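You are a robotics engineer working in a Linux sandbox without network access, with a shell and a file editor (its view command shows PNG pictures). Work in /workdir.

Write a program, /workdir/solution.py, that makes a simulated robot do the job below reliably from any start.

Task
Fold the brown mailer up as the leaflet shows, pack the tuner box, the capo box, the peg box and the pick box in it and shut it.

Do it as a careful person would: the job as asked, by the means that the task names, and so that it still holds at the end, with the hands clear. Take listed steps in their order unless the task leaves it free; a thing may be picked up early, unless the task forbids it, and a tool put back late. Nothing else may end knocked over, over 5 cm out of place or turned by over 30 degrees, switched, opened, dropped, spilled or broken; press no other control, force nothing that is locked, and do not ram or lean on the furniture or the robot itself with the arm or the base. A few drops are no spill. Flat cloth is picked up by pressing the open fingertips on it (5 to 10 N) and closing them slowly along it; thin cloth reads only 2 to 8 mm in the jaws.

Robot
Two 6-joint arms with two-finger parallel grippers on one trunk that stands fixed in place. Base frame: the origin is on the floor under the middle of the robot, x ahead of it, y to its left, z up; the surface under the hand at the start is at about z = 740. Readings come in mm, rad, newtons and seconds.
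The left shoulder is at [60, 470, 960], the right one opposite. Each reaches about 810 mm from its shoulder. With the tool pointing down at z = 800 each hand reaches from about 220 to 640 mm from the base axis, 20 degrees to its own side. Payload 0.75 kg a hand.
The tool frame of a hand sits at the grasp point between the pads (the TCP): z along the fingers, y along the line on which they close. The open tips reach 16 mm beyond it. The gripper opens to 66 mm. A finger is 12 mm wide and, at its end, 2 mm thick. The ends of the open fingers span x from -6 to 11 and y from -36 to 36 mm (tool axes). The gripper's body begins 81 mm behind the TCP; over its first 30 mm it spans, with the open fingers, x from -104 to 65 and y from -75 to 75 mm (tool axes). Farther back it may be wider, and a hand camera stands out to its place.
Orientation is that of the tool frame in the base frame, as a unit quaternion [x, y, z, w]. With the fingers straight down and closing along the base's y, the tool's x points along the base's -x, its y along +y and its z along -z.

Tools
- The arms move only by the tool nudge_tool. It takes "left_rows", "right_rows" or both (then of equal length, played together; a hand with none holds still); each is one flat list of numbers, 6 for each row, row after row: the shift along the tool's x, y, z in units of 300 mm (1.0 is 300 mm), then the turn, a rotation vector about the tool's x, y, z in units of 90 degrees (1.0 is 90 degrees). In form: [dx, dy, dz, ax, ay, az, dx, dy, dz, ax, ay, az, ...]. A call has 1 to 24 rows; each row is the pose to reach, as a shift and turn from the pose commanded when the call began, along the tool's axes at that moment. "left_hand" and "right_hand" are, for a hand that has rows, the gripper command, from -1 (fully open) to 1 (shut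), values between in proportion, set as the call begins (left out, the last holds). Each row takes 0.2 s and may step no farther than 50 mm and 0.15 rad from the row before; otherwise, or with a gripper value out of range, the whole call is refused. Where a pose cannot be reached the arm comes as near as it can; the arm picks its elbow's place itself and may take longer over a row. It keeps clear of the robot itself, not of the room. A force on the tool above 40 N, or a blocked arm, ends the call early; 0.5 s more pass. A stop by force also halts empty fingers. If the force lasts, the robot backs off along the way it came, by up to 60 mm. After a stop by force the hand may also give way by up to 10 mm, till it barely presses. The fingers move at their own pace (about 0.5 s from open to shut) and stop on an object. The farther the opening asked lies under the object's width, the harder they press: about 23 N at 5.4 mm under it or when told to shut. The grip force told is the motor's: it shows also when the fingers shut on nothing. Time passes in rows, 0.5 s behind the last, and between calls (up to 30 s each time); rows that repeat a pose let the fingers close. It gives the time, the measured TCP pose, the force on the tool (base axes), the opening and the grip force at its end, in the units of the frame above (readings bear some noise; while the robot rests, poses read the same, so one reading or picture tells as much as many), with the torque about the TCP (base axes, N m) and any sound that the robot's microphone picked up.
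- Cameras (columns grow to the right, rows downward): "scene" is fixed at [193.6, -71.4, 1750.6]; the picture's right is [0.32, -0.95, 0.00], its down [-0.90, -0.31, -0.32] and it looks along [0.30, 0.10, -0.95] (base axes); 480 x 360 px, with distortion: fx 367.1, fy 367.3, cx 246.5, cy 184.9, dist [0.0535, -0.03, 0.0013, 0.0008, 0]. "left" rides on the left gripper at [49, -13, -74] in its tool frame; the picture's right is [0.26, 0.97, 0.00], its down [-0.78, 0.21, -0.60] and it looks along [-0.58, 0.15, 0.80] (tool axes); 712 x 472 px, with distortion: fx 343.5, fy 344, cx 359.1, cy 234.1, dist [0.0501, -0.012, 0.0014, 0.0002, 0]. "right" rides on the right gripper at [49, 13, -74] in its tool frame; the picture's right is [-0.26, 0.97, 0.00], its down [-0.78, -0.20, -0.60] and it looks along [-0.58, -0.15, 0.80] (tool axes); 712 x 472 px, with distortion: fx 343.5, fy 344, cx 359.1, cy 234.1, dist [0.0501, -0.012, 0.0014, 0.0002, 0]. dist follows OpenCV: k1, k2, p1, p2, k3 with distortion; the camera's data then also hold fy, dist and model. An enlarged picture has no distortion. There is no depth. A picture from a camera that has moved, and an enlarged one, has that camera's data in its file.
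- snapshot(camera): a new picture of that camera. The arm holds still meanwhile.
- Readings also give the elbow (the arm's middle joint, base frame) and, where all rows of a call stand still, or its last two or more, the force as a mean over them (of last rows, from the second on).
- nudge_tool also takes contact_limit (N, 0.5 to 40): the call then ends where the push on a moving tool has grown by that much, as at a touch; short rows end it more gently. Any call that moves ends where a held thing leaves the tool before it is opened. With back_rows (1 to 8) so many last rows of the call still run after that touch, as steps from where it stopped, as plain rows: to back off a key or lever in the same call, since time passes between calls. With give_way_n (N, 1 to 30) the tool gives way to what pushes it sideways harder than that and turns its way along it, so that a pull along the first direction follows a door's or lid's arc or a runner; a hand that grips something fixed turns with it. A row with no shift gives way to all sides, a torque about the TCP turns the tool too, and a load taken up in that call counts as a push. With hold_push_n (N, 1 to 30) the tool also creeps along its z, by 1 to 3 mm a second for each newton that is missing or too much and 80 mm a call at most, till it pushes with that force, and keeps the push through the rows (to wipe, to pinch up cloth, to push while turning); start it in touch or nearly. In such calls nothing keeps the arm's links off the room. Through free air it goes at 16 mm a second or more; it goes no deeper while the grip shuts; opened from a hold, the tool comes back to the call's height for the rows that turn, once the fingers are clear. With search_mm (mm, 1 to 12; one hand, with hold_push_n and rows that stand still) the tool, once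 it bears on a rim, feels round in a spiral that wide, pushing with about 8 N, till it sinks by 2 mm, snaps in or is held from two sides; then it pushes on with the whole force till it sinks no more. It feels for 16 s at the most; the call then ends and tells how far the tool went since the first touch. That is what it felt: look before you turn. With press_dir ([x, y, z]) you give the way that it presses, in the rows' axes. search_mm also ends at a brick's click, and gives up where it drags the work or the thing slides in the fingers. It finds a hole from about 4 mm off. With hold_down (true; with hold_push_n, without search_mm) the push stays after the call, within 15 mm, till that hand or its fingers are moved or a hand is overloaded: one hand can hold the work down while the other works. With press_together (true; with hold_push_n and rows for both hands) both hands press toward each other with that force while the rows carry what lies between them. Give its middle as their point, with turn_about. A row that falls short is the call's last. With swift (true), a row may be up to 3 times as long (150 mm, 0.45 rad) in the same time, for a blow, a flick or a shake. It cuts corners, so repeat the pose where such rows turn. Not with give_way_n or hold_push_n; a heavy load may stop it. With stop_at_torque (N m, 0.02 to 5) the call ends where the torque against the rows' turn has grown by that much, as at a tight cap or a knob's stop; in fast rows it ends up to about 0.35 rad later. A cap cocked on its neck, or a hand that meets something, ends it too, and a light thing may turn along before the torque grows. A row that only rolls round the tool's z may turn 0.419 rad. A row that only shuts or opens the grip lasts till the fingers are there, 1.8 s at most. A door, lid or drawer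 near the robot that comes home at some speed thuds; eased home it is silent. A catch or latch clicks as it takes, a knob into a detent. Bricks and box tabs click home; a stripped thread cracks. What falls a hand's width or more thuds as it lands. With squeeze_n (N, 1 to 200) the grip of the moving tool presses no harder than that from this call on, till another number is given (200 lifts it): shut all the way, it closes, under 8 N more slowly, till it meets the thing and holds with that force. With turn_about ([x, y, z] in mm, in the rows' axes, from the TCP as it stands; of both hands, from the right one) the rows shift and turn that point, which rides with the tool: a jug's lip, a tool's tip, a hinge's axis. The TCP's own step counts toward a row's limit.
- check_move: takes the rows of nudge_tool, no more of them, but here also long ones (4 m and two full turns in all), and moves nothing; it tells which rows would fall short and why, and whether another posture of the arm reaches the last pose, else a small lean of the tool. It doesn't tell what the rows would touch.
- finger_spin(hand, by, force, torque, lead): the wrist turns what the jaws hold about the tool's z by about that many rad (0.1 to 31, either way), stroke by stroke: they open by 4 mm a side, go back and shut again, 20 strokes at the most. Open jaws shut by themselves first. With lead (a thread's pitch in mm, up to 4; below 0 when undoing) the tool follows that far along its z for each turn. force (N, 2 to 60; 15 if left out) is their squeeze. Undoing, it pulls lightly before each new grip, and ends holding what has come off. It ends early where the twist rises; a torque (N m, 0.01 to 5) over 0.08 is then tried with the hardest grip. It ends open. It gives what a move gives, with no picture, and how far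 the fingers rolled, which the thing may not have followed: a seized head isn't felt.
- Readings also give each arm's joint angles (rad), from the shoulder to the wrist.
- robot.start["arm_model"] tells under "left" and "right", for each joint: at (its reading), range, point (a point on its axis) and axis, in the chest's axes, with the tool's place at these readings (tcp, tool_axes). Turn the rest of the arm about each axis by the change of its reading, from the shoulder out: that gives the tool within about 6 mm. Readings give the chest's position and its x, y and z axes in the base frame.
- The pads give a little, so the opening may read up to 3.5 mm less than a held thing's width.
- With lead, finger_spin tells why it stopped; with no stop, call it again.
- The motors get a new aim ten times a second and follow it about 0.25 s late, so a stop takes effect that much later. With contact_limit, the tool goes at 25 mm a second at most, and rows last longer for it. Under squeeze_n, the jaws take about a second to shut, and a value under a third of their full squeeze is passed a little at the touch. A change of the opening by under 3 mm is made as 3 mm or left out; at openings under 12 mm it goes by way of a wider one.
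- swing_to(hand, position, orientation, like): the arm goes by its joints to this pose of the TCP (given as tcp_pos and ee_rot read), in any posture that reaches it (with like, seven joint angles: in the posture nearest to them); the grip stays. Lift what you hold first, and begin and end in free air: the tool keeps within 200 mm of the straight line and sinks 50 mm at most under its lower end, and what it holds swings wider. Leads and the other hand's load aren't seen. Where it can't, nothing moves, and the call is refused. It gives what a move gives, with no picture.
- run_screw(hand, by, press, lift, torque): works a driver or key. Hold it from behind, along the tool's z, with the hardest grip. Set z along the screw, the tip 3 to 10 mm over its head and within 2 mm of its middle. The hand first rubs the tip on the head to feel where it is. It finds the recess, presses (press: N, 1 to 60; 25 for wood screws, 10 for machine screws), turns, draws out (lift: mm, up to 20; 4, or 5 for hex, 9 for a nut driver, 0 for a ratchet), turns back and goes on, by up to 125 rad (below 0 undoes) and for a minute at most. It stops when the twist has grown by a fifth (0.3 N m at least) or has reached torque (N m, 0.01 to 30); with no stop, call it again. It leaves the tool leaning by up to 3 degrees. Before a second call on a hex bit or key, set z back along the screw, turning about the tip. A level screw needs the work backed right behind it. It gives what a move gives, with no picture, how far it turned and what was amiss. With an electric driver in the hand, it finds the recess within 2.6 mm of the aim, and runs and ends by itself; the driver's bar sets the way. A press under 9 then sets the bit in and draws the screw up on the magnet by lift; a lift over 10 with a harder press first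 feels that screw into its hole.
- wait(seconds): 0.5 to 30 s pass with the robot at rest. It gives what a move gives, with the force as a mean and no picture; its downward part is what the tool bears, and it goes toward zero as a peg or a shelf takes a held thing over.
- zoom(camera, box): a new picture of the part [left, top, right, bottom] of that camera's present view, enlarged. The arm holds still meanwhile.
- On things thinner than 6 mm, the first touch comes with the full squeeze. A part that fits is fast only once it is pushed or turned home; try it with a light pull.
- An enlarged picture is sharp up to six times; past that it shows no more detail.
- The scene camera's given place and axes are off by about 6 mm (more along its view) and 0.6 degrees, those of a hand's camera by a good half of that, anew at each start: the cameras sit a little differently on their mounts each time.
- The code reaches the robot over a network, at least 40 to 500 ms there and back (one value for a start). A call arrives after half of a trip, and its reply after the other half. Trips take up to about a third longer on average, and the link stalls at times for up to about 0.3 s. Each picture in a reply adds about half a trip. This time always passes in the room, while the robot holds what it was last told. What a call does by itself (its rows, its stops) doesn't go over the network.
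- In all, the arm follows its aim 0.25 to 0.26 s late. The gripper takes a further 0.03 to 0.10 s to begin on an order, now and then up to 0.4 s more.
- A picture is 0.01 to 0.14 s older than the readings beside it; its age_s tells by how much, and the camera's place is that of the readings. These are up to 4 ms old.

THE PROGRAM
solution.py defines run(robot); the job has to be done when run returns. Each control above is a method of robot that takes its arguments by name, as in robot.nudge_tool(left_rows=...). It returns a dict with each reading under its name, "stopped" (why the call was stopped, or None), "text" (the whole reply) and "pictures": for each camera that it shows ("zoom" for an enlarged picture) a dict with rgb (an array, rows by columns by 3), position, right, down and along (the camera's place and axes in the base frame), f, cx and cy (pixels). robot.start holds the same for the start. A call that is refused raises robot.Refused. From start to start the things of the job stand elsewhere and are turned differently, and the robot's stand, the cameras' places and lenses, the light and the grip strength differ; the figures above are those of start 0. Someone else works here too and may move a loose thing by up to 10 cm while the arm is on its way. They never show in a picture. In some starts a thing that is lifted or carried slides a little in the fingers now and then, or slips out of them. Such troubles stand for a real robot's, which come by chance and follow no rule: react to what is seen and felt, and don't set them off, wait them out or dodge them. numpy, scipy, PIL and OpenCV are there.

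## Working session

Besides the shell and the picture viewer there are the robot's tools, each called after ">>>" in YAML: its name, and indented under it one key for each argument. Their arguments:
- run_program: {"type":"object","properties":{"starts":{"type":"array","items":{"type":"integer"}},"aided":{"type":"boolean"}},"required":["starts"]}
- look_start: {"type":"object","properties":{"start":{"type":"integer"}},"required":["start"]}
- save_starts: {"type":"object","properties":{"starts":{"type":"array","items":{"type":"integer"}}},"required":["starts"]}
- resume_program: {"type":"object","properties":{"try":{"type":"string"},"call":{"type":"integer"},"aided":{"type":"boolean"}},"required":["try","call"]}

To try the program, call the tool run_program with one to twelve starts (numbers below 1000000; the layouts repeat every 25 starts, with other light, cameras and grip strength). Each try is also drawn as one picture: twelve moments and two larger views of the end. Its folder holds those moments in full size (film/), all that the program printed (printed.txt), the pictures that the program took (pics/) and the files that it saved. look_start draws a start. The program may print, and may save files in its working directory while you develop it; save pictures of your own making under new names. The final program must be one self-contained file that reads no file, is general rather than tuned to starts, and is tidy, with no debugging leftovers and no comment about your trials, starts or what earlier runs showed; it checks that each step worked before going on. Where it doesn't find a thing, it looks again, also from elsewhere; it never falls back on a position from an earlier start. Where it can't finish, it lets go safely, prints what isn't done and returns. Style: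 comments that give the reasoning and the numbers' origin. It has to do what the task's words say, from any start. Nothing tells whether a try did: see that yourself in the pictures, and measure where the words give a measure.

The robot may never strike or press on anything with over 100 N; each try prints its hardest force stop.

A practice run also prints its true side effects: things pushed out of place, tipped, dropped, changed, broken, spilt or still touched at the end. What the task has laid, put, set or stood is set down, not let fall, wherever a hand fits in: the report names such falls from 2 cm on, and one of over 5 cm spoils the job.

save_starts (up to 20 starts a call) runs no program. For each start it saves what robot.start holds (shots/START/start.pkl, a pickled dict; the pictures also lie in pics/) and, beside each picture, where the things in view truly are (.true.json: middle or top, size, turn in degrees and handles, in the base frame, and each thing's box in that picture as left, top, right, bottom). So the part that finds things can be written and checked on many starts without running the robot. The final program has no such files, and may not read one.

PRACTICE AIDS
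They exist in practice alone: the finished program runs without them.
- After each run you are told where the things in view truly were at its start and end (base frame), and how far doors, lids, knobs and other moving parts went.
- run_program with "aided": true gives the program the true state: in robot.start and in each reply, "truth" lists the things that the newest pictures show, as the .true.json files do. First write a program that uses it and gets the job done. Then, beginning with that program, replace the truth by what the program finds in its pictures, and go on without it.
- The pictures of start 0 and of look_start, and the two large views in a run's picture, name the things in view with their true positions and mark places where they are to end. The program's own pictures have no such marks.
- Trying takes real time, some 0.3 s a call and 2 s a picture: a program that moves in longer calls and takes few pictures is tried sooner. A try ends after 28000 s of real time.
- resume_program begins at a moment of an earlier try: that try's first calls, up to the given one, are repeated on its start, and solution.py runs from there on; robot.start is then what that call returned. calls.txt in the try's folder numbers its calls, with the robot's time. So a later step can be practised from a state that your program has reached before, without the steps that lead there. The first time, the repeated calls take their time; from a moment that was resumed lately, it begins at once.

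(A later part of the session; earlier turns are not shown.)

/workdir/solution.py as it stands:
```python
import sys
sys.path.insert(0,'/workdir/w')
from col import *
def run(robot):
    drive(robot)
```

```bash
cd /workdir/w; cat src/i_lid.py; cat build.py; sed -n 1,40p src/a_geom.py
```

```text
from h_boxes import *
# --------------------------------------------------------------------------
# The lid. Nothing latches it: it is held by its flap and wings pressing on
# the walls. So they are creased no farther than needed, and stay springy.
# --------------------------------------------------------------------------


class Closer(Packer):

    def shift_tray(self, goal):
        """Slide the erected mailer between the fingertips of both hands, which works however the lid stands."""
        R, start, end = leaning(50, 0, -V), self.mailer, self.mailer.but(**goal)

        def poses(*steps):
            return {s: [mailer.tcp(s, (0, OUTER_V + 2 + gap, 20 + gap), R, TIP, -clamp * V) for mailer, gap, clamp in steps] for s in HAND}

        self.swing(poses((start, 45, 0), (start, 0, 0), (end, 0, 0), (end, 45, 0)), jaws=dict.fromkeys(HAND, SHUT))
        self.move(poses((start, 8, 0), (start, 0, 0), (start, 0, 9)))
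        self.note(LEFT, 'walls'); self.note(RIGHT, 'walls')
        self.mailer = end
        self.move(poses((end, 0, 9)), step=6)
        self.note(LEFT, 'shifted'); self.note(RIGHT, 'shifted')
        self.move(poses((end, 0, 0), (end, 8, 0), (end, 45, 0)))

    def crease_flap(self):
        """Take the flap between the jaws and turn it about its crease, which puts no force on the lid."""
        R = frame(-U * cos(52) - V * sin(52), -UP)

        def pose(flap, short=0, push=NO_PUSH):
            return self.mailer.but(flap=flap).riding(LEFT, 'flap', (FLAP_U + 12, 50), R, TIP + [0, 0, short], push)

        turn = [pose(a, 0, -4 * UP) for a in np.linspace(0, 100, 9)]
        self.swing({LEFT: [pose(0, 85), *turn]}, jaws={LEFT: 36})
        self.move({LEFT: [pose(0)]}, step=14)
        self.grip({LEFT: SHUT}, squeeze_n=200)
        self.note(LEFT, 'gripped')
        if not 1 < self.arm[LEFT].width < 6:
            raise Trouble('the fingers missed the flap')
        self.mailer['flap'] = 100
        self.move({LEFT: turn}, step=8)
        self.note(LEFT, 'turned')
        self.mailer['flap'] = 48
        self.move({LEFT: [pose(a) for a in (82, 65, 48)]}, turn=0.1)
        self.grip({LEFT: 22})
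        self.move({LEFT: [pose(48, 70)]}, step=16)

    def on_wing(self, side, wing, lid, down=0, short=0, toe=8, beyond=0):
        """The jaws astride a wing from above, toed in to keep the two hands apart.

        They push `down` N, and may be `short` mm drawn back or `beyond` mm out in the wing's plane."""
        toe, slant = toe * wing / 92, np.interp(wing, (0, 45), (8, 30))
        R = frame(-(U * cos(slant) + V * sin(slant)) * cos(toe) + UP * sin(toe), -UP)
        state = self.mailer.but(wingL=wing, wingR=wing, lid=lid)
        return state.riding(side, 'wing', (LID_U + 73 + 0.55 * beyond, WING_V + 34 + beyond), R, TIP + [0, 0, short], -down * UP)

    def tuck_wings(self):
        """Grip both wings, fold them, and lower the lid by them till they are between the side walls."""
        def both(*steps):
            return {side: [self.on_wing(side, *step) for step in steps] for side in HAND}

        def back_off(side, toe):
            """31 mm back frees the wing and is all that the deck behind the wrist allows; then sideways."""
            out = [moved(self.on_wing(side, 88, 52, 0, 31, toe), self.mailer.axes() @ by) for toe, by in ((toe, 4 * UP), (0, [0, 70 * side, 28]))]
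            self.move({side: out}, step=12)
            self.note(side, 'off')

        def pressing(lid, bear=0, up=0):
            """On the flap by its crease: it lies level, where the sloping lid would slide away with the mailer."""
            at, _ = self.on_panel('flap', (FLAP_U + 10, 12), lid=lid, flap=45)
            return self.at(LEFT, at + (3 + up) * UP, leaning(25, -5, U), push=-bear * UP)

        # At 52 degrees the wings' corners are just inside the walls; the push makes up for the creases' spring.
        rest, lid = min(self.mailer['wingL'], self.mailer['wingR']), self.mailer['lid']
        fold = [(wing, lid, 2) for wing in np.linspace(rest, 93, 7)]
        lower = [(93, a, np.interp(a, (0, 13, 26, 40), (3.5, 2.5, 1.7, 1.3))) for a in np.linspace(lid, 52, 6)]
        self.swing(both((rest, lid, 0, 0, 8, 45), (rest, lid), *fold, *lower), jaws=dict.fromkeys(HAND, 30))
        self.move(both((rest, lid)), step=14)
        self.grip(dict.fromkeys(HAND, SHUT), squeeze_n=200)
        self.note(LEFT, 'gripped'); self.note(RIGHT, 'gripped')
        if not all(1 < arm.width < 6 for arm in self.arm.values()):
            raise Trouble('the fingers missed a wing')
        for steps in (fold, lower):
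            self.mailer.update(wingL=93, wingR=93, lid=steps[-1][1])
            self.move(both(*steps), step=6, turn=0.06)
            self.note(LEFT, 'wings'); self.note(RIGHT, 'wings')
        # Let go from here, the lid would spring back so far that the wings jump out. So
        # the right hand keeps it down while the left one moves on top and presses it to 57.
        # It then rests near 46: the wings stay in, and the flap still clears the front wall.
        self.move({LEFT: [self.on_wing(LEFT, 89, 52, toe=12)], RIGHT: [self.on_wing(RIGHT, 91, 52, 2.5, toe=0)]}, turn=0.04, jaws={LEFT: 11})
        self.note(LEFT, 'opened')
        back_off(LEFT, 12)
        self.swing({LEFT: [pressing(52, up=40), pressing(57)]}, jaws={LEFT: SHUT})
        self.move({LEFT: [pressing(52, up=10), pressing(52, 1.5)]}, step=8)
        self.note(LEFT, 'on lid'); self.note(RIGHT, 'holds')
        self.move({RIGHT: [self.on_wing(RIGHT, 88, 52, toe=0)] * 3}, jaws={RIGHT: 11})
        back_off(RIGHT, 0)
        self.mailer.update(wingL=88, wingR=88, lid=57)
        self.move({LEFT: [pressing(a, 2.5) for a in (55, 57)]}, step=5)
        self.note(LEFT, 'pressed')
        self.park(RIGHT)
        self.robot.wait(seconds=4)
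        self.move({LEFT: [pressing(a) for a in (57, 48, 40)] + [pressing(40, up=35)]}, step=4)
        self.mailer.update(lid=46, back=91)
        self.note(LEFT, 'off')

    def on_panel(self, panel, flat, **folds):
        """A point on the outside of a panel, and the way to push there, in the mailer's axes."""
        folds = dict(self.mailer, x=0, y=0, yaw=0, **folds)
        at = spot(panel, np.array([*flat, -CARD / 2]), **folds)
        return at, spot(panel, np.array([*flat, 1 - CARD / 2]), **folds) - at

    def tuck_flap(self):
        """The right fingertips, planted behind the mailer, keep it from sliding. Of the left
        ones, one folds the flap in and the other presses the lid down behind it."""
        width, v = 38, -54
        front, rear = (finger(width + 2, which) - [6.5, 0, 0] for which in (1, -1))

        def axes(tilt):
            return frame((U * sin(tilt) - UP * cos(tilt)) * cos(out) - V * sin(out), -U * cos(tilt) - UP * sin(tilt))

        def straddle(lid, flap, tilt, back=0, down=0, up=0):
            at, _ = self.on_panel('flap', (FLAP_U + 34, v), lid=lid, flap=flap)
            return self.at(LEFT, at + up * UP, axes(tilt), front, back * U - down * UP)

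        def pressing(lid, tilt, bear, up=0):
            at, inward = self.on_panel('lid', (LID_U + 68, v), lid=lid)
            return self.at(LEFT, at + up * UP, axes(tilt), finger(47, -1) - [6.5, 0, 0], bear * inward)

        def planted(lean):
            return [self.at(RIGHT, (WALL_U + 9 + back, 64 + aside, z), leaning(45, lean, 0.25 * U - V), push=-f * UP)
                    for back, aside, z, f in ((14, 45, 55, 0), (6, 6, 12, 0), (1, 0, 3, 0), (0, 0, 3, 11))]

        plant = self.first_in_reach(RIGHT, map(planted, (-24, -21, -18, -14)))
        # At 117 degrees the flap's edge comes down just behind the front wall.
        lid, flap = np.clip(self.mailer['lid'] - 2, 38, 52), self.mailer['flap']
        for out in (24, 28, 32, 20):            # the hand's lean to its side, as its reach allows
            fold = [straddle(lid, flap, 28)] + [straddle(max(lid, least), max(flap, folded), *rest) for least, folded, *rest in (
                (42, 62, 28, 0.8, 1.3), (44, 80, 28, 2, 1.8), (46, 100, 20, 2.5, 2), (46, 117, 12, 2.2, 2.5))]
            # Friction makes the two tips a firm grip on the corner, so the hand has to turn with the lid.
            entry = [straddle(a, 117, a - 35, 0.5, 3) for a in (54, 61, 68)]
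            way = [straddle(lid, flap, 28, up=60), *fold, *entry]
            if self.arm[LEFT].posture_for(way) is not None:
                break
        self.swing({RIGHT: plant, LEFT: way}, jaws={RIGHT: SHUT, LEFT: width})
        self.move({RIGHT: plant[1:], LEFT: [straddle(lid, flap, 28, up=12)]})
        self.note(RIGHT, 'planted')
        for steps, state in ((fold, (48, 117)), (entry, (69, 117))):
            self.mailer.update(lid=state[0], flap=state[1])
            self.move({LEFT: steps}, step=5)
            self.note(LEFT, 'flap', front); self.note(RIGHT, 'stop')
        # The flap's edge is inside: the front fingertip lets go of it, and the rear one goes on pressing.
        self.mailer.update(lid=72, flap=100)
        self.move({LEFT: [pressing(70, 22, 4), pressing(72, 4, 4)]}, step=4, jaws={LEFT: 45})
        self.note(LEFT, 'in', rear)
        self.mailer.update(lid=90, flap=89)
        self.move({LEFT: [pressing(a, 0, 6) for a in (78, 86)]}, step=4)
        self.note(LEFT, 'down', rear)
        self.move({LEFT: [pressing(86, 0, 0, up) for up in (0, 10, 60)], RIGHT: [moved(plant[-1], 0), plant[1], plant[0]]}, step=8)
        self.note(LEFT, 'off')

    def lift_lid(self):
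        """Raise a lid that is too far down for its flap to go in, with a fingertip under the flap's end."""
        def under(lid, v, z, up=0):
            at, _ = self.on_panel('flap', (FLAP_U + 32, v), lid=lid, flap=42)
            return self.at(LEFT, at + z * UP, leaning(67, 14, U), push=up * UP)

        # The wings drag on the walls, so the right fingertips hold the mailer down by its side wall.
        hold = [self.at(RIGHT, (-25, OUTER_V - 3, z), leaning(30, 9, -V), push=-f * UP) for z, f in ((130, 0), (70, 0), (59, 8))]
        lid = self.mailer['lid']
        way_in, lift = [under(lid, 130, 10), under(lid, 110, -28), under(lid, 65, -28)], [under(a, 65, -17, 1) for a in np.linspace(lid, 44, 4)]
        way_out = [under(44, 68, -27), under(44, 120, -15)]
        self.swing({RIGHT: hold, LEFT: way_in + lift + way_out}, jaws=dict.fromkeys(HAND, SHUT))
        self.move({RIGHT: hold[1:], LEFT: way_in[1:]}, step=8)
        self.note(LEFT, 'under'); self.note(RIGHT, 'holds')
        self.mailer.update(lid=46, flap=42)
        self.move({LEFT: lift}, step=5)
        self.note(LEFT, 'lifted')
        self.move({LEFT: way_out, RIGHT: [hold[1], hold[0]]})
        self.note(LEFT, 'off')

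    def press_lid(self):
        """Press a lid that stands ajar home, near its front edge."""
        R, (at, _) = leaning(25, 0, -V), self.on_panel('lid', (FLAP_U - 16, 0), lid=90)
        way = [self.at(LEFT, at + z * UP, R, push=-f * UP) for z, f in ((70, 0), (14, 0), (4, 3), (0, 10))]
        self.swing({LEFT: way}, jaws={LEFT: SHUT})
        self.move({LEFT: way[1:]}, step=8)
        self.note(LEFT, 'pressed')
        self.robot.wait(seconds=4)
        self.mailer.update(lid=90, flap=89)
        self.move({LEFT: [moved(way[-1], 0), way[1], way[0]]}, step=8)
        self.note(LEFT, 'off')
import glob,re,sys
parts=[]
for f in sorted(glob.glob('/workdir/w/src/?_*.py')):
    s=open(f).read()
    s=re.sub(r'^from \w_\w+ import \*\n','',s,flags=re.M)
    s=re.sub(r"    def note\(self.*\n        pass\n\n",'',s)
    s=re.sub(r'^ *self\.note\(.*\n?','',s,flags=re.M)
    parts.append(s.strip('\n'))
s='\n\n\n'.join(parts)+'\n'
assert 'note' not in s
compile(s,'solution.py','exec')
open(sys.argv[1] if len(sys.argv)>1 else '/workdir/solution.py','w').write(s); print(len(s.split('\n')),'lines; longest',max(map(len,s.split('\n'))))
"""Fold a roll-end mailer, pack four small boxes in it and shut it.

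The flat blank serves as a target on which both arms and all cameras are calibrated. From
then on a jointed model of the mailer is fitted to a new picture after every step, and all
fingertip paths are laid out in the mailer's own axes.

Three things about the card shape every move:
- It is light and slides at a touch, so one hand holds it while the other folds.
- It lies too flat to get under, so a panel is first pinched between crease and edge.
- A crease springs back by about half, so each is folded well past where it is to stay.
"""
import re
from collections import namedtuple

import numpy as np
import cv2
from scipy.interpolate import interp1d
from scipy.ndimage import map_coordinates
from scipy.optimize import least_squares
from scipy.spatial.transform import Rotation

# --------------------------------------------------------------------------
# Small geometry helpers. Lengths are in mm throughout.
# --------------------------------------------------------------------------
TABLE = 740.0                          # height of the table top, from the task
UP = np.array([0.0, 0.0, 1.0])
MIRROR = np.diag([1.0, -1.0, 1.0])
LEFT, RIGHT = 1, -1                    # a side is the sign of y
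HAND = {LEFT: 'left', RIGHT: 'right'}


class Trouble(Exception):
    """A step could not be done; the text says which."""


def sin(deg):
    return np.sin(np.radians(deg))


def cos(deg):
```

```bash
cd /workdir/w; python build.py
```

```text
2091 lines; longest 153
```

>>> run_program:
  starts: [51,52,53,54,56,57,58,60,62,64]

```text
start 51: the program ran to its end; ended at 1312 s after 470 calls; force stops 0; side effects: none; picture: runs/106_start51/film.png
truly, at the start (base frame, mm): brown mailer middle [323.0, -29.0, 741.0], turned -101.0 degrees; tuner box middle [378.0, 284.0, 750.0], turned -118.0 degrees; brown mailer inside top [327.0, -30.0, 743.0], turned -101.0 degrees; capo box middle [513.0, 248.0, 749.0], turned -106.0 degrees; peg box middle [564.0, -276.0, 750.0], turned -86.0 degrees; pick box middle [352.0, -281.0, 749.0], turned -80.0 degrees; brown mailer right back ear middle [381.0, -158.0, 741.0], turned to 0.0 degrees (shut 90.0, open 0.0); brown mailer right lid wing middle [467.0, -163.0, 741.0], turned to 0.0 degrees (shut 90.0, open 0.0); brown mailer right outer wall middle [299.0, -149.0, 741.0], turned to -0.0 degrees (shut 90.0, open 0.0); brown mailer right wall top middle [292.0, -180.0, 741.0], turned to 0.0 degrees (shut 90.0, open 0.0); brown mailer back wall middle [406.0, -46.0, 741.0], turned to -0.0 degrees (shut 90.0, open 0.0); brown mailer right inner wall middle [286.0, -211.0, 741.0], turned to 0.0 degrees (shut 90.0, open 0.0); brown mailer left outer wall middle [347.0, 90.0, 741.0], turned to -0.0 degrees (shut 90.0, open 0.0); brown mailer left wall top middle [354.0, 122.0, 741.0], turned to 0.0 degrees (shut 90.0, open 0.0); brown mailer lid middle [486.0, -62.0, 741.0], turned to -0.0 degrees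 (shut 90.0, open 0.0); brown mailer left inner wall middle [360.0, 152.0, 741.0], turned to 0.0 degrees (shut 90.0, open 0.0)
truly, at the end (base frame, mm): brown mailer middle [456.0, -18.0, 741.0], turned -97.0 degrees; brown mailer right wall top middle [445.0, -107.0, 798.0], turned to 93.3 degrees (shut 90.0, open 0.0); brown mailer right front ear middle [414.0, -103.0, 769.0], turned to 89.5 degrees (shut 90.0, open 0.0); brown mailer right outer wall middle [445.0, -111.0, 770.0], turned to 89.5 degrees (shut 90.0, open 0.0); brown mailer right inner wall middle [445.0, -104.0, 770.0], turned to 85.9 degrees (shut 90.0, open 0.0); brown mailer right lid wing middle [446.0, -100.0, 775.0], turned to 88.9 degrees (shut 90.0, open 0.0); brown mailer left wall top middle [467.0, 72.0, 798.0], turned to 93.1 degrees (shut 90.0, open 0.0); brown mailer left front ear middle [435.0, 76.0, 769.0], turned to 89.5 degrees (shut 90.0, open 0.0); brown mailer left outer wall middle [467.0, 75.0, 770.0], turned to 89.5 degrees (shut 90.0, open 0.0); brown mailer left inner wall middle [466.0, 68.0, 770.0], turned to 86.2 degrees (shut 90.0, open 0.0); brown mailer left lid wing middle [466.0, 64.0, 775.0], turned to 88.9 degrees (shut 90.0, open 0.0)
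truly, parts that move: brown mailer right back ear turns from 90 (shut) to 0 (open) degrees: 0 at the start, -24 to 143.7 on the way, 89.5 at the end; brown mailer right lid wing turns from 90 (shut) to 0 (open) degrees: 0 at the start, -3.3 to 91 on the way, 88.9 at the end; brown mailer right outer wall turns from 90 (shut) to 0 (open) degrees: -0 at the start, -0.2 to 90.4 on the way, 89.5 at the end; brown mailer right wall top turns from 90 (shut) to 0 (open) degrees: 0 at the start, -0.5 to 98.3 on the way, 93.3 at the end; brown mailer back wall turns from 90 (shut) to 0 (open) degrees: -0 at the start, -0.1 to 146.4 on the way, 91.3 at the end; brown mailer right inner wall turns from 90 (shut) to 0 (open) degrees: 0 at the start, -0.1 to 102.6 on the way, 85.9 at the end; brown mailer left outer wall turns from 90 (shut) to 0 (open) degrees: -0 at the start, -0.2 to 90.4 on the way, 89.5 at the end; brown mailer left wall top turns from 90 (shut) to 0 (open) degrees: 0 at the start, -1 to 95 on the way, 93.1 at the end
The mailer is folded, packed and shut.

start 52: the program ran to its end; ended at 1292 s after 480 calls; force stops 0; side effects: none; picture: runs/106_start52/film.png
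truly, at the start (base frame, mm): brown mailer middle [359.0, 21.0, 741.0], turned -115.0 degrees; tuner box middle [424.0, 303.0, 750.0], turned -82.0 degrees; brown mailer inside top [363.0, 20.0, 743.0], turned -115.0 degrees; capo box middle [670.0, 206.0, 749.0], turned -59.0 degrees; peg box middle [526.0, -222.0, 750.0], turned -85.0 degrees; pick box middle [491.0, -317.0, 749.0], turned -89.0 degrees; brown mailer right inner wall middle [281.0, -147.0, 741.0], turned to 0.0 degrees (shut 90.0, open 0.0); brown mailer right wall top middle [294.0, -118.0, 741.0], turned to 0.0 degrees (shut 90.0, open 0.0); brown mailer right outer wall middle [307.0, -89.0, 741.0], turned to -0.0 degrees (shut 90.0, open 0.0); brown mailer right back ear middle [386.0, -117.0, 741.0], turned to 0.0 degrees (shut 90.0, open 0.0); brown mailer front wall middle [283.0, 57.0, 741.0], turned to 0.0 degrees (shut 90.0, open 0.0); brown mailer left front ear middle [332.0, 160.0, 741.0], turned to -0.0 degrees (shut 90.0, open 0.0); brown mailer right front ear middle [236.0, -47.0, 741.0], turned to -0.0 degrees (shut 90.0, open 0.0); brown mailer right lid wing middle [467.0, -143.0, 741.0], turned to 0.0 degrees (shut 90.0, open 0.0); brown mailer left outer wall middle [410.0, 132.0, 741.0], turned to -0.0 degrees (shut 90.0, open 0.0); brown mailer left wall top middle [424.0, 161.0, 741.0], turned to 0.0 degrees (shut 90.0, open 0.0)
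truly, at the end (base frame, mm): brown mailer middle [453.0, -20.0, 741.0], turned -96.0 degrees; brown mailer right wall top middle [443.0, -110.0, 798.0], turned to 92.9 degrees (shut 90.0, open 0.0); brown mailer right outer wall middle [443.0, -113.0, 770.0], turned to 89.5 degrees (shut 90.0, open 0.0); brown mailer right inner wall middle [443.0, -106.0, 770.0], turned to 86.4 degrees (shut 90.0, open 0.0); brown mailer right lid wing middle [444.0, -102.0, 775.0], turned to 88.9 degrees (shut 90.0, open 0.0); brown mailer left wall top middle [462.0, 70.0, 798.0], turned to 93.1 degrees (shut 90.0, open 0.0); brown mailer left outer wall middle [463.0, 73.0, 770.0], turned to 89.5 degrees (shut 90.0, open 0.0); brown mailer left inner wall middle [462.0, 66.0, 770.0], turned to 86.2 degrees (shut 90.0, open 0.0); brown mailer left lid wing middle [462.0, 62.0, 775.0], turned to 88.9 degrees (shut 90.0, open 0.0)
truly, parts that move: brown mailer right inner wall turns from 90 (shut) to 0 (open) degrees: 0 at the start, -0.1 to 107.4 on the way, 86.4 at the end; brown mailer right wall top turns from 90 (shut) to 0 (open) degrees: 0 at the start, -0.9 to 98.3 on the way, 92.9 at the end; brown mailer right outer wall turns from 90 (shut) to 0 (open) degrees: -0 at the start, -0.3 to 90.4 on the way, 89.5 at the end; brown mailer right back ear turns from 90 (shut) to 0 (open) degrees: 0 at the start, -22 to 146.7 on the way, 89.5 at the end; brown mailer front wall turns from 90 (shut) to 0 (open) degrees: 0 at the start, 0 to 147.4 on the way, 89.3 at the end; brown mailer left front ear turns from 90 (shut) to 0 (open) degrees: -0 at the start, -30.2 to 148.4 on the way, 89.5 at the end; brown mailer right front ear turns from 90 (shut) to 0 (open) degrees: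 -0 at the start, -30.2 to 149.4 on the way, 89.5 at the end; brown mailer right lid wing turns from 90 (shut) to 0 (open) degrees: 0 at the start, -5.6 to 91.2 on the way, 88.9 at the end
The mailer is folded, packed and shut.

start 53: the program ran to its end; ended at 1280 s after 489 calls; force stops 0; side effects: none; picture: runs/106_start53/film.png
truly, at the start (base frame, mm): brown mailer middle [337.0, -20.0, 741.0], turned -103.0 degrees; tuner box middle [488.0, 322.0, 750.0], turned -114.0 degrees; brown mailer inside top [341.0, -21.0, 743.0], turned -103.0 degrees; capo box middle [504.0, 158.0, 749.0], turned -70.0 degrees; peg box middle [606.0, -334.0, 750.0], turned -95.0 degrees; pick box middle [427.0, -270.0, 749.0], turned -104.0 degrees; brown mailer left outer wall middle [364.0, 99.0, 741.0], turned to -0.0 degrees (shut 90.0, open 0.0); brown mailer left wall top middle [371.0, 130.0, 741.0], turned to 0.0 degrees (shut 90.0, open 0.0); brown mailer left front ear middle [282.0, 110.0, 741.0], turned to -0.0 degrees (shut 90.0, open 0.0); brown mailer left inner wall middle [378.0, 161.0, 741.0], turned to 0.0 degrees (shut 90.0, open 0.0); brown mailer left back ear middle [443.0, 73.0, 741.0], turned to 0.0 degrees (shut 90.0, open 0.0); brown mailer front wall middle [256.0, -2.0, 741.0], turned to 0.0 degrees (shut 90.0, open 0.0); brown mailer right outer wall middle [311.0, -139.0, 741.0], turned to -0.0 degrees (shut 90.0, open 0.0); brown mailer right wall top middle [304.0, -170.0, 741.0], turned to 0.0 degrees (shut 90.0, open 0.0); brown mailer right inner wall middle [297.0, -201.0, 741.0], turned to 0.0 degrees (shut 90.0, open 0.0); brown mailer right back ear middle [393.0, -150.0, 741.0], turned to 0.0 degrees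 (shut 90.0, open 0.0)
truly, at the end (base frame, mm): brown mailer middle [449.0, -17.0, 741.0], turned -96.0 degrees; brown mailer right wall top middle [439.0, -107.0, 798.0], turned to 93.2 degrees (shut 90.0, open 0.0); brown mailer right front ear middle [408.0, -104.0, 769.0], turned to 89.5 degrees (shut 90.0, open 0.0); brown mailer right outer wall middle [439.0, -110.0, 770.0], turned to 89.5 degrees (shut 90.0, open 0.0); brown mailer right inner wall middle [439.0, -103.0, 770.0], turned to 86.1 degrees (shut 90.0, open 0.0); brown mailer right lid wing middle [440.0, -99.0, 775.0], turned to 88.9 degrees (shut 90.0, open 0.0); brown mailer left wall top middle [459.0, 72.0, 799.0], turned to 88.9 degrees (shut 90.0, open 0.0); brown mailer left front ear middle [428.0, 76.0, 769.0], turned to 89.5 degrees (shut 90.0, open 0.0); brown mailer left outer wall middle [460.0, 75.0, 770.0], turned to 89.5 degrees (shut 90.0, open 0.0); brown mailer left inner wall middle [459.0, 68.0, 771.0], turned to 90.4 degrees (shut 90.0, open 0.0); brown mailer left lid wing middle [459.0, 64.0, 775.0], turned to 88.9 degrees (shut 90.0, open 0.0)
truly, parts that move: brown mailer left outer wall turns from 90 (shut) to 0 (open) degrees: -0 at the start, -0.2 to 90.5 on the way, 89.5 at the end; brown mailer left wall top turns from 90 (shut) to 0 (open) degrees: 0 at the start, -0.7 to 92.3 on the way, 88.9 at the end; brown mailer left front ear turns from 90 (shut) to 0 (open) degrees: -0 at the start, -28.3 to 149.4 on the way, 89.5 at the end; brown mailer left inner wall turns from 90 (shut) to 0 (open) degrees: 0 at the start, -0.1 to 109.1 on the way, 90.4 at the end; brown mailer left back ear turns from 90 (shut) to 0 (open) degrees: 0 at the start, -10 to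 145.6 on the way, 89.5 at the end; brown mailer front wall turns from 90 (shut) to 0 (open) degrees: 0 at the start, 0 to 147 on the way, 89.1 at the end; brown mailer right outer wall turns from 90 (shut) to 0 (open) degrees: -0 at the start, -0.1 to 90.4 on the way, 89.5 at the end; brown mailer right wall top turns from 90 (shut) to 0 (open) degrees: 0 at the start, -0.9 to 98.5 on the way, 93.2 at the end
The mailer is folded, packed and shut.

start 54: the program ran to its end; ended at 1266 s after 480 calls; force stops 0; side effects: none; picture: runs/106_start54/film.png
truly, at the start (base frame, mm): brown mailer middle [349.0, 60.0, 741.0], turned -97.0 degrees; tuner box middle [433.0, 311.0, 750.0], turned -105.0 degrees; brown mailer inside top [353.0, 60.0, 743.0], turned -97.0 degrees; capo box middle [578.0, 210.0, 749.0], turned -72.0 degrees; peg box middle [603.0, -261.0, 750.0], turned -80.0 degrees; pick box middle [425.0, -305.0, 749.0], turned -103.0 degrees; brown mailer right inner wall middle [326.0, -124.0, 741.0], turned to 0.0 degrees (shut 90.0, open 0.0); brown mailer right wall top middle [330.0, -93.0, 741.0], turned to 0.0 degrees (shut 90.0, open 0.0); brown mailer right back ear middle [417.0, -64.0, 741.0], turned to 0.0 degrees (shut 90.0, open 0.0); brown mailer right outer wall middle [334.0, -61.0, 741.0], turned to -0.0 degrees (shut 90.0, open 0.0); brown mailer left outer wall middle [364.0, 181.0, 741.0], turned to -0.0 degrees (shut 90.0, open 0.0); brown mailer left front ear middle [281.0, 184.0, 741.0], turned to -0.0 degrees (shut 90.0, open 0.0); brown mailer left wall top middle [368.0, 213.0, 741.0], turned to 0.0 degrees (shut 90.0, open 0.0); brown mailer front wall middle [266.0, 71.0, 741.0], turned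 to 0.0 degrees (shut 90.0, open 0.0); brown mailer left inner wall middle [372.0, 244.0, 741.0], turned to 0.0 degrees (shut 90.0, open 0.0); brown mailer right lid wing middle [502.0, -63.0, 741.0], turned to 0.0 degrees (shut 90.0, open 0.0)
truly, at the end (base frame, mm): brown mailer middle [454.0, -16.0, 741.0], turned -95.0 degrees; brown mailer right wall top middle [445.0, -106.0, 799.0], turned to 90.1 degrees (shut 90.0, open 0.0); brown mailer right front ear middle [414.0, -103.0, 769.0], turned to 89.5 degrees (shut 90.0, open 0.0); brown mailer right outer wall middle [445.0, -109.0, 770.0], turned to 89.5 degrees (shut 90.0, open 0.0); brown mailer right inner wall middle [446.0, -102.0, 770.0], turned to 89.2 degrees (shut 90.0, open 0.0); brown mailer right lid wing middle [446.0, -98.0, 775.0], turned to 88.9 degrees (shut 90.0, open 0.0); brown mailer left wall top middle [463.0, 74.0, 798.0], turned to 92.9 degrees (shut 90.0, open 0.0); brown mailer left outer wall middle [463.0, 77.0, 770.0], turned to 89.5 degrees (shut 90.0, open 0.0); brown mailer left inner wall middle [462.0, 70.0, 770.0], turned to 86.3 degrees (shut 90.0, open 0.0); brown mailer left lid wing middle [462.0, 66.0, 775.0], turned to 88.9 degrees (shut 90.0, open 0.0)
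truly, parts that move: brown mailer right inner wall turns from 90 (shut) to 0 (open) degrees: 0 at the start, 0 to 104.2 on the way, 89.2 at the end; brown mailer right wall top turns from 90 (shut) to 0 (open) degrees: 0 at the start, -0.9 to 98.4 on the way, 90.1 at the end; brown mailer right back ear turns from 90 (shut) to 0 (open) degrees: 0 at the start, -21.8 to 147 on the way, 89.5 at the end; brown mailer right outer wall turns from 90 (shut) to 0 (open) degrees: -0 at the start, -0.3 to 90.4 on the way, 89.5 at the end; brown mailer left outer wall turns from 90 (shut) to 0 (open) degrees: -0 at the start, -0.1 to 90.6 on the way, 89.5 at the end; brown mailer left front ear turns from 90 (shut) to 0 (open) degrees: -0 at the start, -28.6 to 149 on the way, 89.5 at the end; brown mailer left wall top turns from 90 (shut) to 0 (open) degrees: 0 at the start, -1.5 to 94.9 on the way, 92.9 at the end; brown mailer front wall turns from 90 (shut) to 0 (open) degrees: 0 at the start, 0 to 147.1 on the way, 89.2 at the end
The mailer is folded, packed and shut.

start 56: the program ran to its end; ended at 1244 s after 481 calls; force stops 0; side effects: none; picture: runs/106_start56/film.png
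truly, at the start (base frame, mm): brown mailer middle [326.0, 47.0, 741.0], turned -63.0 degrees; tuner box middle [387.0, 323.0, 750.0], turned -60.0 degrees; brown mailer inside top [330.0, 49.0, 743.0], turned -63.0 degrees; capo box middle [549.0, 284.0, 749.0], turned -56.0 degrees; peg box middle [639.0, -200.0, 750.0], turned -82.0 degrees; pick box middle [363.0, -237.0, 749.0], turned -123.0 degrees; brown mailer left back ear middle [348.0, 187.0, 741.0], turned to 0.0 degrees (shut 90.0, open 0.0); brown mailer left outer wall middle [271.0, 156.0, 741.0], turned to -0.0 degrees (shut 90.0, open 0.0); brown mailer right front ear middle [304.0, -92.0, 741.0], turned to -0.0 degrees (shut 90.0, open 0.0); brown mailer left wall top middle [256.0, 184.0, 741.0], turned to 0.0 degrees (shut 90.0, open 0.0); brown mailer right wall top middle [396.0, -90.0, 741.0], turned to 0.0 degrees (shut 90.0, open 0.0); brown mailer right outer wall middle [381.0, -61.0, 741.0], turned to -0.0 degrees (shut 90.0, open 0.0); brown mailer right inner wall middle [410.0, -118.0, 741.0], turned to 0.0 degrees (shut 90.0, open 0.0); brown mailer left inner wall middle [242.0, 212.0, 741.0], turned to 0.0 degrees (shut 90.0, open 0.0); brown mailer back wall middle [401.0, 86.0, 741.0], turned to -0.0 degrees (shut 90.0, open 0.0); brown mailer left front ear middle [201.0, 112.0, 741.0], turned to -0.0 degrees (shut 90.0, open 0.0)
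truly, at the end (base frame, mm): brown mailer middle [456.0, -16.0, 741.0], turned -96.0 degrees; brown mailer right wall top middle [446.0, -106.0, 798.0], turned to 92.9 degrees (shut 90.0, open 0.0); brown mailer right outer wall middle [446.0, -109.0, 770.0], turned to 89.5 degrees (shut 90.0, open 0.0); brown mailer right inner wall middle [447.0, -102.0, 770.0], turned to 86.4 degrees (shut 90.0, open 0.0); brown mailer right lid wing middle [448.0, -98.0, 775.0], turned to 88.9 degrees (shut 90.0, open 0.0); brown mailer left wall top middle [466.0, 73.0, 799.0], turned to 89.6 degrees (shut 90.0, open 0.0); brown mailer left front ear middle [435.0, 77.0, 769.0], turned to 89.5 degrees (shut 90.0, open 0.0); brown mailer left outer wall middle [467.0, 77.0, 770.0], turned to 89.5 degrees (shut 90.0, open 0.0); brown mailer left inner wall middle [466.0, 70.0, 771.0], turned to 89.7 degrees (shut 90.0, open 0.0); brown mailer left lid wing middle [466.0, 65.0, 775.0], turned to 88.9 degrees (shut 90.0, open 0.0)
truly, parts that move: brown mailer left back ear turns from 90 (shut) to 0 (open) degrees: 0 at the start, -9.3 to 144.3 on the way, 89.5 at the end; brown mailer left outer wall turns from 90 (shut) to 0 (open) degrees: -0 at the start, -0.2 to 90.5 on the way, 89.5 at the end; brown mailer right front ear turns from 90 (shut) to 0 (open) degrees: -0 at the start, -27.9 to 147.7 on the way, 89.5 at the end; brown mailer left wall top turns from 90 (shut) to 0 (open) degrees: 0 at the start, -0.9 to 91.5 on the way, 89.6 at the end; brown mailer right wall top turns from 90 (shut) to 0 (open) degrees: 0 at the start, -1.1 to 98.3 on the way, 92.9 at the end; brown mailer right outer wall turns from 90 (shut) to 0 (open) degrees: -0 at the start, -0.1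 to 90.4 on the way, 89.5 at the end; brown mailer right inner wall turns from 90 (shut) to 0 (open) degrees: 0 at the start, 0 to 108.3 on the way, 86.4 at the end; brown mailer left inner wall turns from 90 (shut) to 0 (open) degrees: 0 at the start, -0.1 to 106.9 on the way, 89.7 at the end
The mailer is folded, packed and shut.

start 57: the program ran to its end; ended at 1425 s after 479 calls; force stops 1, the hardest at 40 N; side effects: none; picture: runs/106_start57/film.png
truly, at the start (base frame, mm): brown mailer middle [355.0, -96.0, 741.0], turned -55.0 degrees; tuner box middle [465.0, 288.0, 750.0], turned -78.0 degrees; brown mailer inside top [359.0, -93.0, 743.0], turned -55.0 degrees; capo box middle [502.0, 169.0, 749.0], turned -88.0 degrees; peg box middle [635.0, -235.0, 750.0], turned -85.0 degrees; pick box middle [425.0, -340.0, 749.0], turned -114.0 degrees; brown mailer left back ear middle [358.0, 46.0, 741.0], turned to 0.0 degrees (shut 90.0, open 0.0); brown mailer left wall top middle [267.0, 30.0, 741.0], turned to 0.0 degrees (shut 90.0, open 0.0); brown mailer left inner wall middle [249.0, 56.0, 741.0], turned to 0.0 degrees (shut 90.0, open 0.0); brown mailer left lid wing middle [433.0, 85.0, 741.0], turned to 0.0 degrees (shut 90.0, open 0.0); brown mailer left outer wall middle [285.0, 4.0, 741.0], turned to -0.0 degrees (shut 90.0, open 0.0); brown mailer back wall middle [424.0, -47.0, 741.0], turned to -0.0 degrees (shut 90.0, open 0.0); brown mailer lid middle [492.0, 0.0, 741.0], turned to -0.0 degrees (shut 90.0, open 0.0); brown mailer left front ear middle [222.0, -49.0, 741.0], turned to -0.0 degrees (shut 90.0, open 0.0); brown mailer front wall middle [287.0, -144.0, 741.0], turned to 0.0 degrees (shut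 90.0, open 0.0); brown mailer right front ear middle [353.0, -237.0, 741.0], turned to -0.0 degrees (shut 90.0, open 0.0)
truly, at the end (base frame, mm): brown mailer middle [456.0, -14.0, 741.0], turned -94.0 degrees; brown mailer right wall top middle [449.0, -103.0, 798.0], turned to 93.5 degrees (shut 90.0, open 0.0); brown mailer right front ear middle [418.0, -101.0, 769.0], turned to 89.5 degrees (shut 90.0, open 0.0); brown mailer right outer wall middle [449.0, -107.0, 770.0], turned to 89.5 degrees (shut 90.0, open 0.0); brown mailer right inner wall middle [449.0, -100.0, 770.0], turned to 85.8 degrees (shut 90.0, open 0.0); brown mailer right lid wing middle [450.0, -96.0, 775.0], turned to 88.9 degrees (shut 90.0, open 0.0); brown mailer left wall top middle [463.0, 76.0, 798.0], turned to 92.3 degrees (shut 90.0, open 0.0); brown mailer left front ear middle [431.0, 79.0, 769.0], turned to 89.5 degrees (shut 90.0, open 0.0); brown mailer left outer wall middle [463.0, 80.0, 770.0], turned to 89.5 degrees (shut 90.0, open 0.0); brown mailer left inner wall middle [462.0, 73.0, 770.0], turned to 87.0 degrees (shut 90.0, open 0.0); brown mailer left lid wing middle [463.0, 69.0, 775.0], turned to 88.9 degrees (shut 90.0, open 0.0)
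truly, parts that move: brown mailer left back ear turns from 90 (shut) to 0 (open) degrees: 0 at the start, -9.9 to 148.2 on the way, 89.5 at the end; brown mailer left wall top turns from 90 (shut) to 0 (open) degrees: 0 at the start, -0.6 to 94.1 on the way, 92.3 at the end; brown mailer left inner wall turns from 90 (shut) to 0 (open) degrees: 0 at the start, -0.1 to 108.2 on the way, 87 at the end; brown mailer left lid wing turns from 90 (shut) to 0 (open) degrees: 0 at the start, 0 to 90.8 on the way, 88.9 at the end; brown mailer left outer wall turns from 90 (shut) to 0 (open) degrees: -0 at the start, -0.1 to 90.5 on the way, 89.5 at the end; brown mailer back wall turns from 90 (shut) to 0 (open) degrees: -0 at the start, -0.1 to 146 on the way, 91 at the end; brown mailer lid turns from 90 (shut) to 0 (open) degrees: -0 at the start, -7.7 to 91.5 on the way, 91.5 at the end; brown mailer left front ear turns from 90 (shut) to 0 (open) degrees: -0 at the start, -40.7 to 149.2 on the way, 89.5 at the end
The mailer is folded, packed and shut.

start 58: the program ran to its end; ended at 1349 s after 474 calls; force stops 0; side effects: none; picture: runs/106_start58/film.png
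truly, at the start (base frame, mm): brown mailer middle [331.0, 62.0, 741.0], turned -65.0 degrees; tuner box middle [469.0, 322.0, 750.0], turned -115.0 degrees; brown mailer inside top [335.0, 64.0, 743.0], turned -65.0 degrees; capo box middle [564.0, 358.0, 749.0], turned -92.0 degrees; peg box middle [683.0, -248.0, 750.0], turned -84.0 degrees; pick box middle [447.0, -199.0, 749.0], turned -71.0 degrees; brown mailer right front ear middle [305.0, -76.0, 741.0], turned to -0.0 degrees (shut 90.0, open 0.0); brown mailer right wall top middle [396.0, -77.0, 741.0], turned to 0.0 degrees (shut 90.0, open 0.0); brown mailer right outer wall middle [383.0, -48.0, 741.0], turned to -0.0 degrees (shut 90.0, open 0.0); brown mailer right inner wall middle [410.0, -106.0, 741.0], turned to 0.0 degrees (shut 90.0, open 0.0); brown mailer right back ear middle [454.0, -6.0, 741.0], turned to 0.0 degrees (shut 90.0, open 0.0); brown mailer front wall middle [255.0, 27.0, 741.0], turned to 0.0 degrees (shut 90.0, open 0.0); brown mailer left back ear middle [357.0, 201.0, 741.0], turned to 0.0 degrees (shut 90.0, open 0.0); brown mailer left lid wing middle [439.0, 226.0, 741.0], turned to 0.0 degrees (shut 90.0, open 0.0); brown mailer left wall top middle [266.0, 201.0, 741.0], turned to 0.0 degrees (shut 90.0, open 0.0); brown mailer left outer wall middle [279.0, 173.0, 741.0], turned to -0.0 degrees (shut 90.0, open 0.0)
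truly, at the end (base frame, mm): brown mailer middle [465.0, -14.0, 741.0], turned -95.0 degrees; brown mailer right wall top middle [457.0, -104.0, 798.0], turned to 93.0 degrees (shut 90.0, open 0.0); brown mailer right front ear middle [426.0, -101.0, 769.0], turned to 89.5 degrees (shut 90.0, open 0.0); brown mailer right outer wall middle [457.0, -107.0, 770.0], turned to 89.5 degrees (shut 90.0, open 0.0); brown mailer right inner wall middle [457.0, -100.0, 770.0], turned to 86.3 degrees (shut 90.0, open 0.0); brown mailer right lid wing middle [458.0, -96.0, 775.0], turned to 88.9 degrees (shut 90.0, open 0.0); brown mailer left wall top middle [474.0, 76.0, 798.0], turned to 93.0 degrees (shut 90.0, open 0.0); brown mailer left outer wall middle [474.0, 79.0, 770.0], turned to 89.5 degrees (shut 90.0, open 0.0); brown mailer left inner wall middle [473.0, 72.0, 770.0], turned to 86.3 degrees (shut 90.0, open 0.0); brown mailer left lid wing middle [473.0, 68.0, 775.0], turned to 88.9 degrees (shut 90.0, open 0.0)
truly, parts that move: brown mailer right front ear turns from 90 (shut) to 0 (open) degrees: -0 at the start, -31.2 to 147.4 on the way, 89.5 at the end; brown mailer right wall top turns from 90 (shut) to 0 (open) degrees: 0 at the start, -1.1 to 98.5 on the way, 93 at the end; brown mailer right outer wall turns from 90 (shut) to 0 (open) degrees: -0 at the start, -0.1 to 90.4 on the way, 89.5 at the end; brown mailer right inner wall turns from 90 (shut) to 0 (open) degrees: 0 at the start, -0.1 to 103.5 on the way, 86.3 at the end; brown mailer right back ear turns from 90 (shut) to 0 (open) degrees: 0 at the start, -22.6 to 147 on the way, 89.5 at the end; brown mailer front wall turns from 90 (shut) to 0 (open) degrees: 0 at the start, 0 to 147.6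 on the way, 89.2 at the end; brown mailer left back ear turns from 90 (shut) to 0 (open) degrees: 0 at the start, -9.6 to 142.3 on the way, 89.5 at the end; brown mailer left lid wing turns from 90 (shut) to 0 (open) degrees: 0 at the start, 0 to 89.4 on the way, 88.9 at the end
The mailer is folded, packed and shut.

start 60: the program ran to its end; ended at 1326 s after 479 calls; force stops 0; side effects: none; picture: runs/106_start60/film.png
truly, at the start (base frame, mm): brown mailer middle [345.0, -27.0, 741.0], turned -77.0 degrees; tuner box middle [460.0, 319.0, 750.0], turned -99.0 degrees; brown mailer inside top [349.0, -26.0, 743.0], turned -77.0 degrees; capo box middle [601.0, 278.0, 749.0], turned -108.0 degrees; peg box middle [479.0, -222.0, 750.0], turned -90.0 degrees; pick box middle [334.0, -310.0, 749.0], turned -85.0 degrees; brown mailer left inner wall middle [303.0, 153.0, 741.0], turned to 0.0 degrees (shut 90.0, open 0.0); brown mailer left back ear middle [400.0, 103.0, 741.0], turned to 0.0 degrees (shut 90.0, open 0.0); brown mailer left wall top middle [310.0, 123.0, 741.0], turned to 0.0 degrees (shut 90.0, open 0.0); brown mailer left outer wall middle [317.0, 92.0, 741.0], turned to -0.0 degrees (shut 90.0, open 0.0); brown mailer left lid wing middle [485.0, 111.0, 741.0], turned to 0.0 degrees (shut 90.0, open 0.0); brown mailer right outer wall middle [373.0, -146.0, 741.0], turned to -0.0 degrees (shut 90.0, open 0.0); brown mailer right front ear middle [290.0, -157.0, 741.0], turned to -0.0 degrees (shut 90.0, open 0.0); brown mailer right wall top middle [380.0, -177.0, 741.0], turned to 0.0 degrees (shut 90.0, open 0.0); brown mailer left front ear middle [239.0, 66.0, 741.0], turned to -0.0 degrees (shut 90.0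, open 0.0); brown mailer right inner wall middle [387.0, -207.0, 741.0], turned to 0.0 degrees (shut 90.0, open 0.0)
truly, at the end (base frame, mm): brown mailer middle [459.0, -17.0, 741.0], turned -96.0 degrees; brown mailer right wall top middle [449.0, -106.0, 798.0], turned to 93.0 degrees (shut 90.0, open 0.0); brown mailer right front ear middle [418.0, -103.0, 769.0], turned to 89.5 degrees (shut 90.0, open 0.0); brown mailer right outer wall middle [449.0, -110.0, 770.0], turned to 89.5 degrees (shut 90.0, open 0.0); brown mailer right inner wall middle [450.0, -103.0, 770.0], turned to 86.3 degrees (shut 90.0, open 0.0); brown mailer right lid wing middle [451.0, -99.0, 775.0], turned to 88.9 degrees (shut 90.0, open 0.0); brown mailer left wall top middle [469.0, 73.0, 798.0], turned to 93.1 degrees (shut 90.0, open 0.0); brown mailer left outer wall middle [469.0, 76.0, 770.0], turned to 89.5 degrees (shut 90.0, open 0.0); brown mailer left inner wall middle [468.0, 69.0, 770.0], turned to 86.2 degrees (shut 90.0, open 0.0); brown mailer left lid wing middle [468.0, 65.0, 775.0], turned to 88.9 degrees (shut 90.0, open 0.0)
truly, parts that move: brown mailer left inner wall turns from 90 (shut) to 0 (open) degrees: 0 at the start, -0.1 to 106.5 on the way, 86.2 at the end; brown mailer left back ear turns from 90 (shut) to 0 (open) degrees: 0 at the start, -10 to 146.6 on the way, 89.5 at the end; brown mailer left wall top turns from 90 (shut) to 0 (open) degrees: 0 at the start, -0.9 to 95 on the way, 93.1 at the end; brown mailer left outer wall turns from 90 (shut) to 0 (open) degrees: -0 at the start, -0.2 to 90.6 on the way, 89.5 at the end; brown mailer left lid wing turns from 90 (shut) to 0 (open) degrees: 0 at the start, 0 to 90 on the way, 88.9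 at the end; brown mailer right outer wall turns from 90 (shut) to 0 (open) degrees: -0 at the start, -0.2 to 90.4 on the way, 89.5 at the end; brown mailer right front ear turns from 90 (shut) to 0 (open) degrees: -0 at the start, -26.9 to 147.7 on the way, 89.5 at the end; brown mailer right wall top turns from 90 (shut) to 0 (open) degrees: 0 at the start, -0.6 to 99.2 on the way, 93 at the end
The mailer is folded, packed and shut.

start 62: the program ran to its end; ended at 1398 s after 463 calls; force stops 0; side effects: none; picture: runs/106_start62/film.png
truly, at the start (base frame, mm): brown mailer middle [364.0, 46.0, 741.0], turned -64.0 degrees; tuner box middle [396.0, 298.0, 750.0], turned -52.0 degrees; brown mailer inside top [368.0, 48.0, 743.0], turned -64.0 degrees; capo box middle [679.0, 251.0, 749.0], turned -105.0 degrees; peg box middle [641.0, -289.0, 750.0], turned -62.0 degrees; pick box middle [402.0, -353.0, 749.0], turned -76.0 degrees; brown mailer left outer wall middle [311.0, 156.0, 741.0], turned to -0.0 degrees (shut 90.0, open 0.0); brown mailer left wall top middle [297.0, 185.0, 741.0], turned to 0.0 degrees (shut 90.0, open 0.0); brown mailer left back ear middle [389.0, 185.0, 741.0], turned to 0.0 degrees (shut 90.0, open 0.0); brown mailer left front ear middle [240.0, 114.0, 741.0], turned to -0.0 degrees (shut 90.0, open 0.0); brown mailer left inner wall middle [284.0, 213.0, 741.0], turned to 0.0 degrees (shut 90.0, open 0.0); brown mailer right front ear middle [339.0, -92.0, 741.0], turned to -0.0 degrees (shut 90.0, open 0.0); brown mailer back wall middle [440.0, 83.0, 741.0], turned to -0.0 degrees (shut 90.0, open 0.0); brown mailer front wall middle [289.0, 10.0, 741.0], turned to 0.0 degrees (shut 90.0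, open 0.0); brown mailer right wall top middle [431.0, -92.0, 741.0], turned to 0.0 degrees (shut 90.0, open 0.0); brown mailer right inner wall middle [444.0, -120.0, 741.0], turned to 0.0 degrees (shut 90.0, open 0.0)
truly, at the end (base frame, mm): brown mailer middle [455.0, -18.0, 741.0], turned -97.0 degrees; brown mailer right wall top middle [444.0, -107.0, 798.0], turned to 93.5 degrees (shut 90.0, open 0.0); brown mailer right front ear middle [413.0, -103.0, 769.0], turned to 89.5 degrees (shut 90.0, open 0.0); brown mailer right outer wall middle [444.0, -110.0, 770.0], turned to 89.5 degrees (shut 90.0, open 0.0); brown mailer right inner wall middle [444.0, -103.0, 770.0], turned to 85.8 degrees (shut 90.0, open 0.0); brown mailer right lid wing middle [445.0, -99.0, 775.0], turned to 88.9 degrees (shut 90.0, open 0.0); brown mailer left wall top middle [466.0, 72.0, 798.0], turned to 93.0 degrees (shut 90.0, open 0.0); brown mailer left front ear middle [434.0, 76.0, 769.0], turned to 89.5 degrees (shut 90.0, open 0.0); brown mailer left outer wall middle [466.0, 75.0, 770.0], turned to 89.5 degrees (shut 90.0, open 0.0); brown mailer left inner wall middle [465.0, 68.0, 770.0], turned to 86.3 degrees (shut 90.0, open 0.0); brown mailer left lid wing middle [465.0, 64.0, 775.0], turned to 88.9 degrees (shut 90.0, open 0.0)
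truly, parts that move: brown mailer left outer wall turns from 90 (shut) to 0 (open) degrees: -0 at the start, -0.2 to 90.4 on the way, 89.5 at the end; brown mailer left wall top turns from 90 (shut) to 0 (open) degrees: 0 at the start, -1.1 to 95 on the way, 93 at the end; brown mailer left back ear turns from 90 (shut) to 0 (open) degrees: 0 at the start, -12.3 to 143.1 on the way, 89.5 at the end; brown mailer left front ear turns from 90 (shut) to 0 (open) degrees: -0 at the start, -27.9 to 150.2 on the way, 89.5 at the end; brown mailer left inner wall turns from 90 (shut) to 0 (open) degrees: 0 at the start, -0.1 to 107.1 on the way, 86.3 at the end; brown mailer right front ear turns from 90 (shut) to 0 (open) degrees: -0 at the start, -27.9 to 151.1 on the way, 89.5 at the end; brown mailer back wall turns from 90 (shut) to 0 (open) degrees: -0 at the start, -0.1 to 147.4 on the way, 91.3 at the end; brown mailer front wall turns from 90 (shut) to 0 (open) degrees: 0 at the start, 0 to 146.8 on the way, 89.1 at the end
The mailer is folded, packed and shut.

start 64: the program ran to its end; ended at 1354 s after 480 calls; force stops 0; side effects: none; picture: runs/106_start64/film.png
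truly, at the start (base frame, mm): brown mailer middle [344.0, -31.0, 741.0], turned -115.0 degrees; tuner box middle [367.0, 279.0, 750.0], turned -103.0 degrees; brown mailer inside top [348.0, -33.0, 743.0], turned -115.0 degrees; capo box middle [537.0, 275.0, 749.0], turned -112.0 degrees; peg box middle [643.0, -301.0, 750.0], turned -107.0 degrees; pick box middle [497.0, -356.0, 749.0], turned -111.0 degrees; brown mailer right back ear middle [370.0, -170.0, 741.0], turned to 0.0 degrees (shut 90.0, open 0.0); brown mailer right lid wing middle [451.0, -196.0, 741.0], turned to 0.0 degrees (shut 90.0, open 0.0); brown mailer right outer wall middle [292.0, -141.0, 741.0], turned to -0.0 degrees (shut 90.0, open 0.0); brown mailer back wall middle [420.0, -67.0, 741.0], turned to -0.0 degrees (shut 90.0, open 0.0); brown mailer right wall top middle [278.0, -170.0, 741.0], turned to 0.0 degrees (shut 90.0, open 0.0); brown mailer lid middle [495.0, -103.0, 741.0], turned to -0.0 degrees (shut 90.0, open 0.0); brown mailer right inner wall middle [265.0, -198.0, 741.0], turned to 0.0 degrees (shut 90.0, open 0.0); brown mailer left front ear middle [319.0, 108.0, 741.0], turned to -0.0 degrees (shut 90.0, open 0.0); brown mailer right front ear middle [221.0, -99.0, 741.0], turned to -0.0 degrees (shut 90.0, open 0.0); brown mailer left outer wall middle [397.0, 79.0, 741.0], turned to -0.0 degrees (shut 90.0, open 0.0)
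truly, at the end (base frame, mm): brown mailer middle [462.0, -13.0, 741.0], turned -96.0 degrees; brown mailer right wall top middle [453.0, -103.0, 798.0], turned to 93.3 degrees (shut 90.0, open 0.0); brown mailer right front ear middle [422.0, -99.0, 769.0], turned to 89.5 degrees (shut 90.0, open 0.0); brown mailer right outer wall middle [453.0, -106.0, 770.0], turned to 89.5 degrees (shut 90.0, open 0.0); brown mailer right inner wall middle [453.0, -99.0, 770.0], turned to 86.0 degrees (shut 90.0, open 0.0); brown mailer right lid wing middle [454.0, -95.0, 775.0], turned to 88.9 degrees (shut 90.0, open 0.0); brown mailer left wall top middle [471.0, 77.0, 798.0], turned to 92.9 degrees (shut 90.0, open 0.0); brown mailer left outer wall middle [471.0, 80.0, 770.0], turned to 89.5 degrees (shut 90.0, open 0.0); brown mailer left inner wall middle [471.0, 73.0, 770.0], turned to 86.4 degrees (shut 90.0, open 0.0); brown mailer left lid wing middle [471.0, 69.0, 775.0], turned to 88.8 degrees (shut 90.0, open 0.0)
truly, parts that move: brown mailer right back ear turns from 90 (shut) to 0 (open) degrees: 0 at the start, -24.2 to 146.4 on the way, 89.5 at the end; brown mailer right lid wing turns from 90 (shut) to 0 (open) degrees: 0 at the start, -6 to 91 on the way, 88.9 at the end; brown mailer right outer wall turns from 90 (shut) to 0 (open) degrees: -0 at the start, -0.1 to 90.4 on the way, 89.5 at the end; brown mailer back wall turns from 90 (shut) to 0 (open) degrees: -0 at the start, -0.1 to 146.4 on the way, 91 at the end; brown mailer right wall top turns from 90 (shut) to 0 (open) degrees: 0 at the start, -1.1 to 98.4 on the way, 93.3 at the end; brown mailer lid turns from 90 (shut) to 0 (open) degrees: -0 at the start, -5.7 to 91.5 on the way, 91.5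 at the end; brown mailer right inner wall turns from 90 (shut) to 0 (open) degrees: 0 at the start, -0.1 to 108 on the way, 86 at the end; brown mailer left front ear turns from 90 (shut) to 0 (open) degrees: -0 at the start, -28.3 to 148 on the way, 89.5 at the end
The mailer is folded, packed and shut.
```

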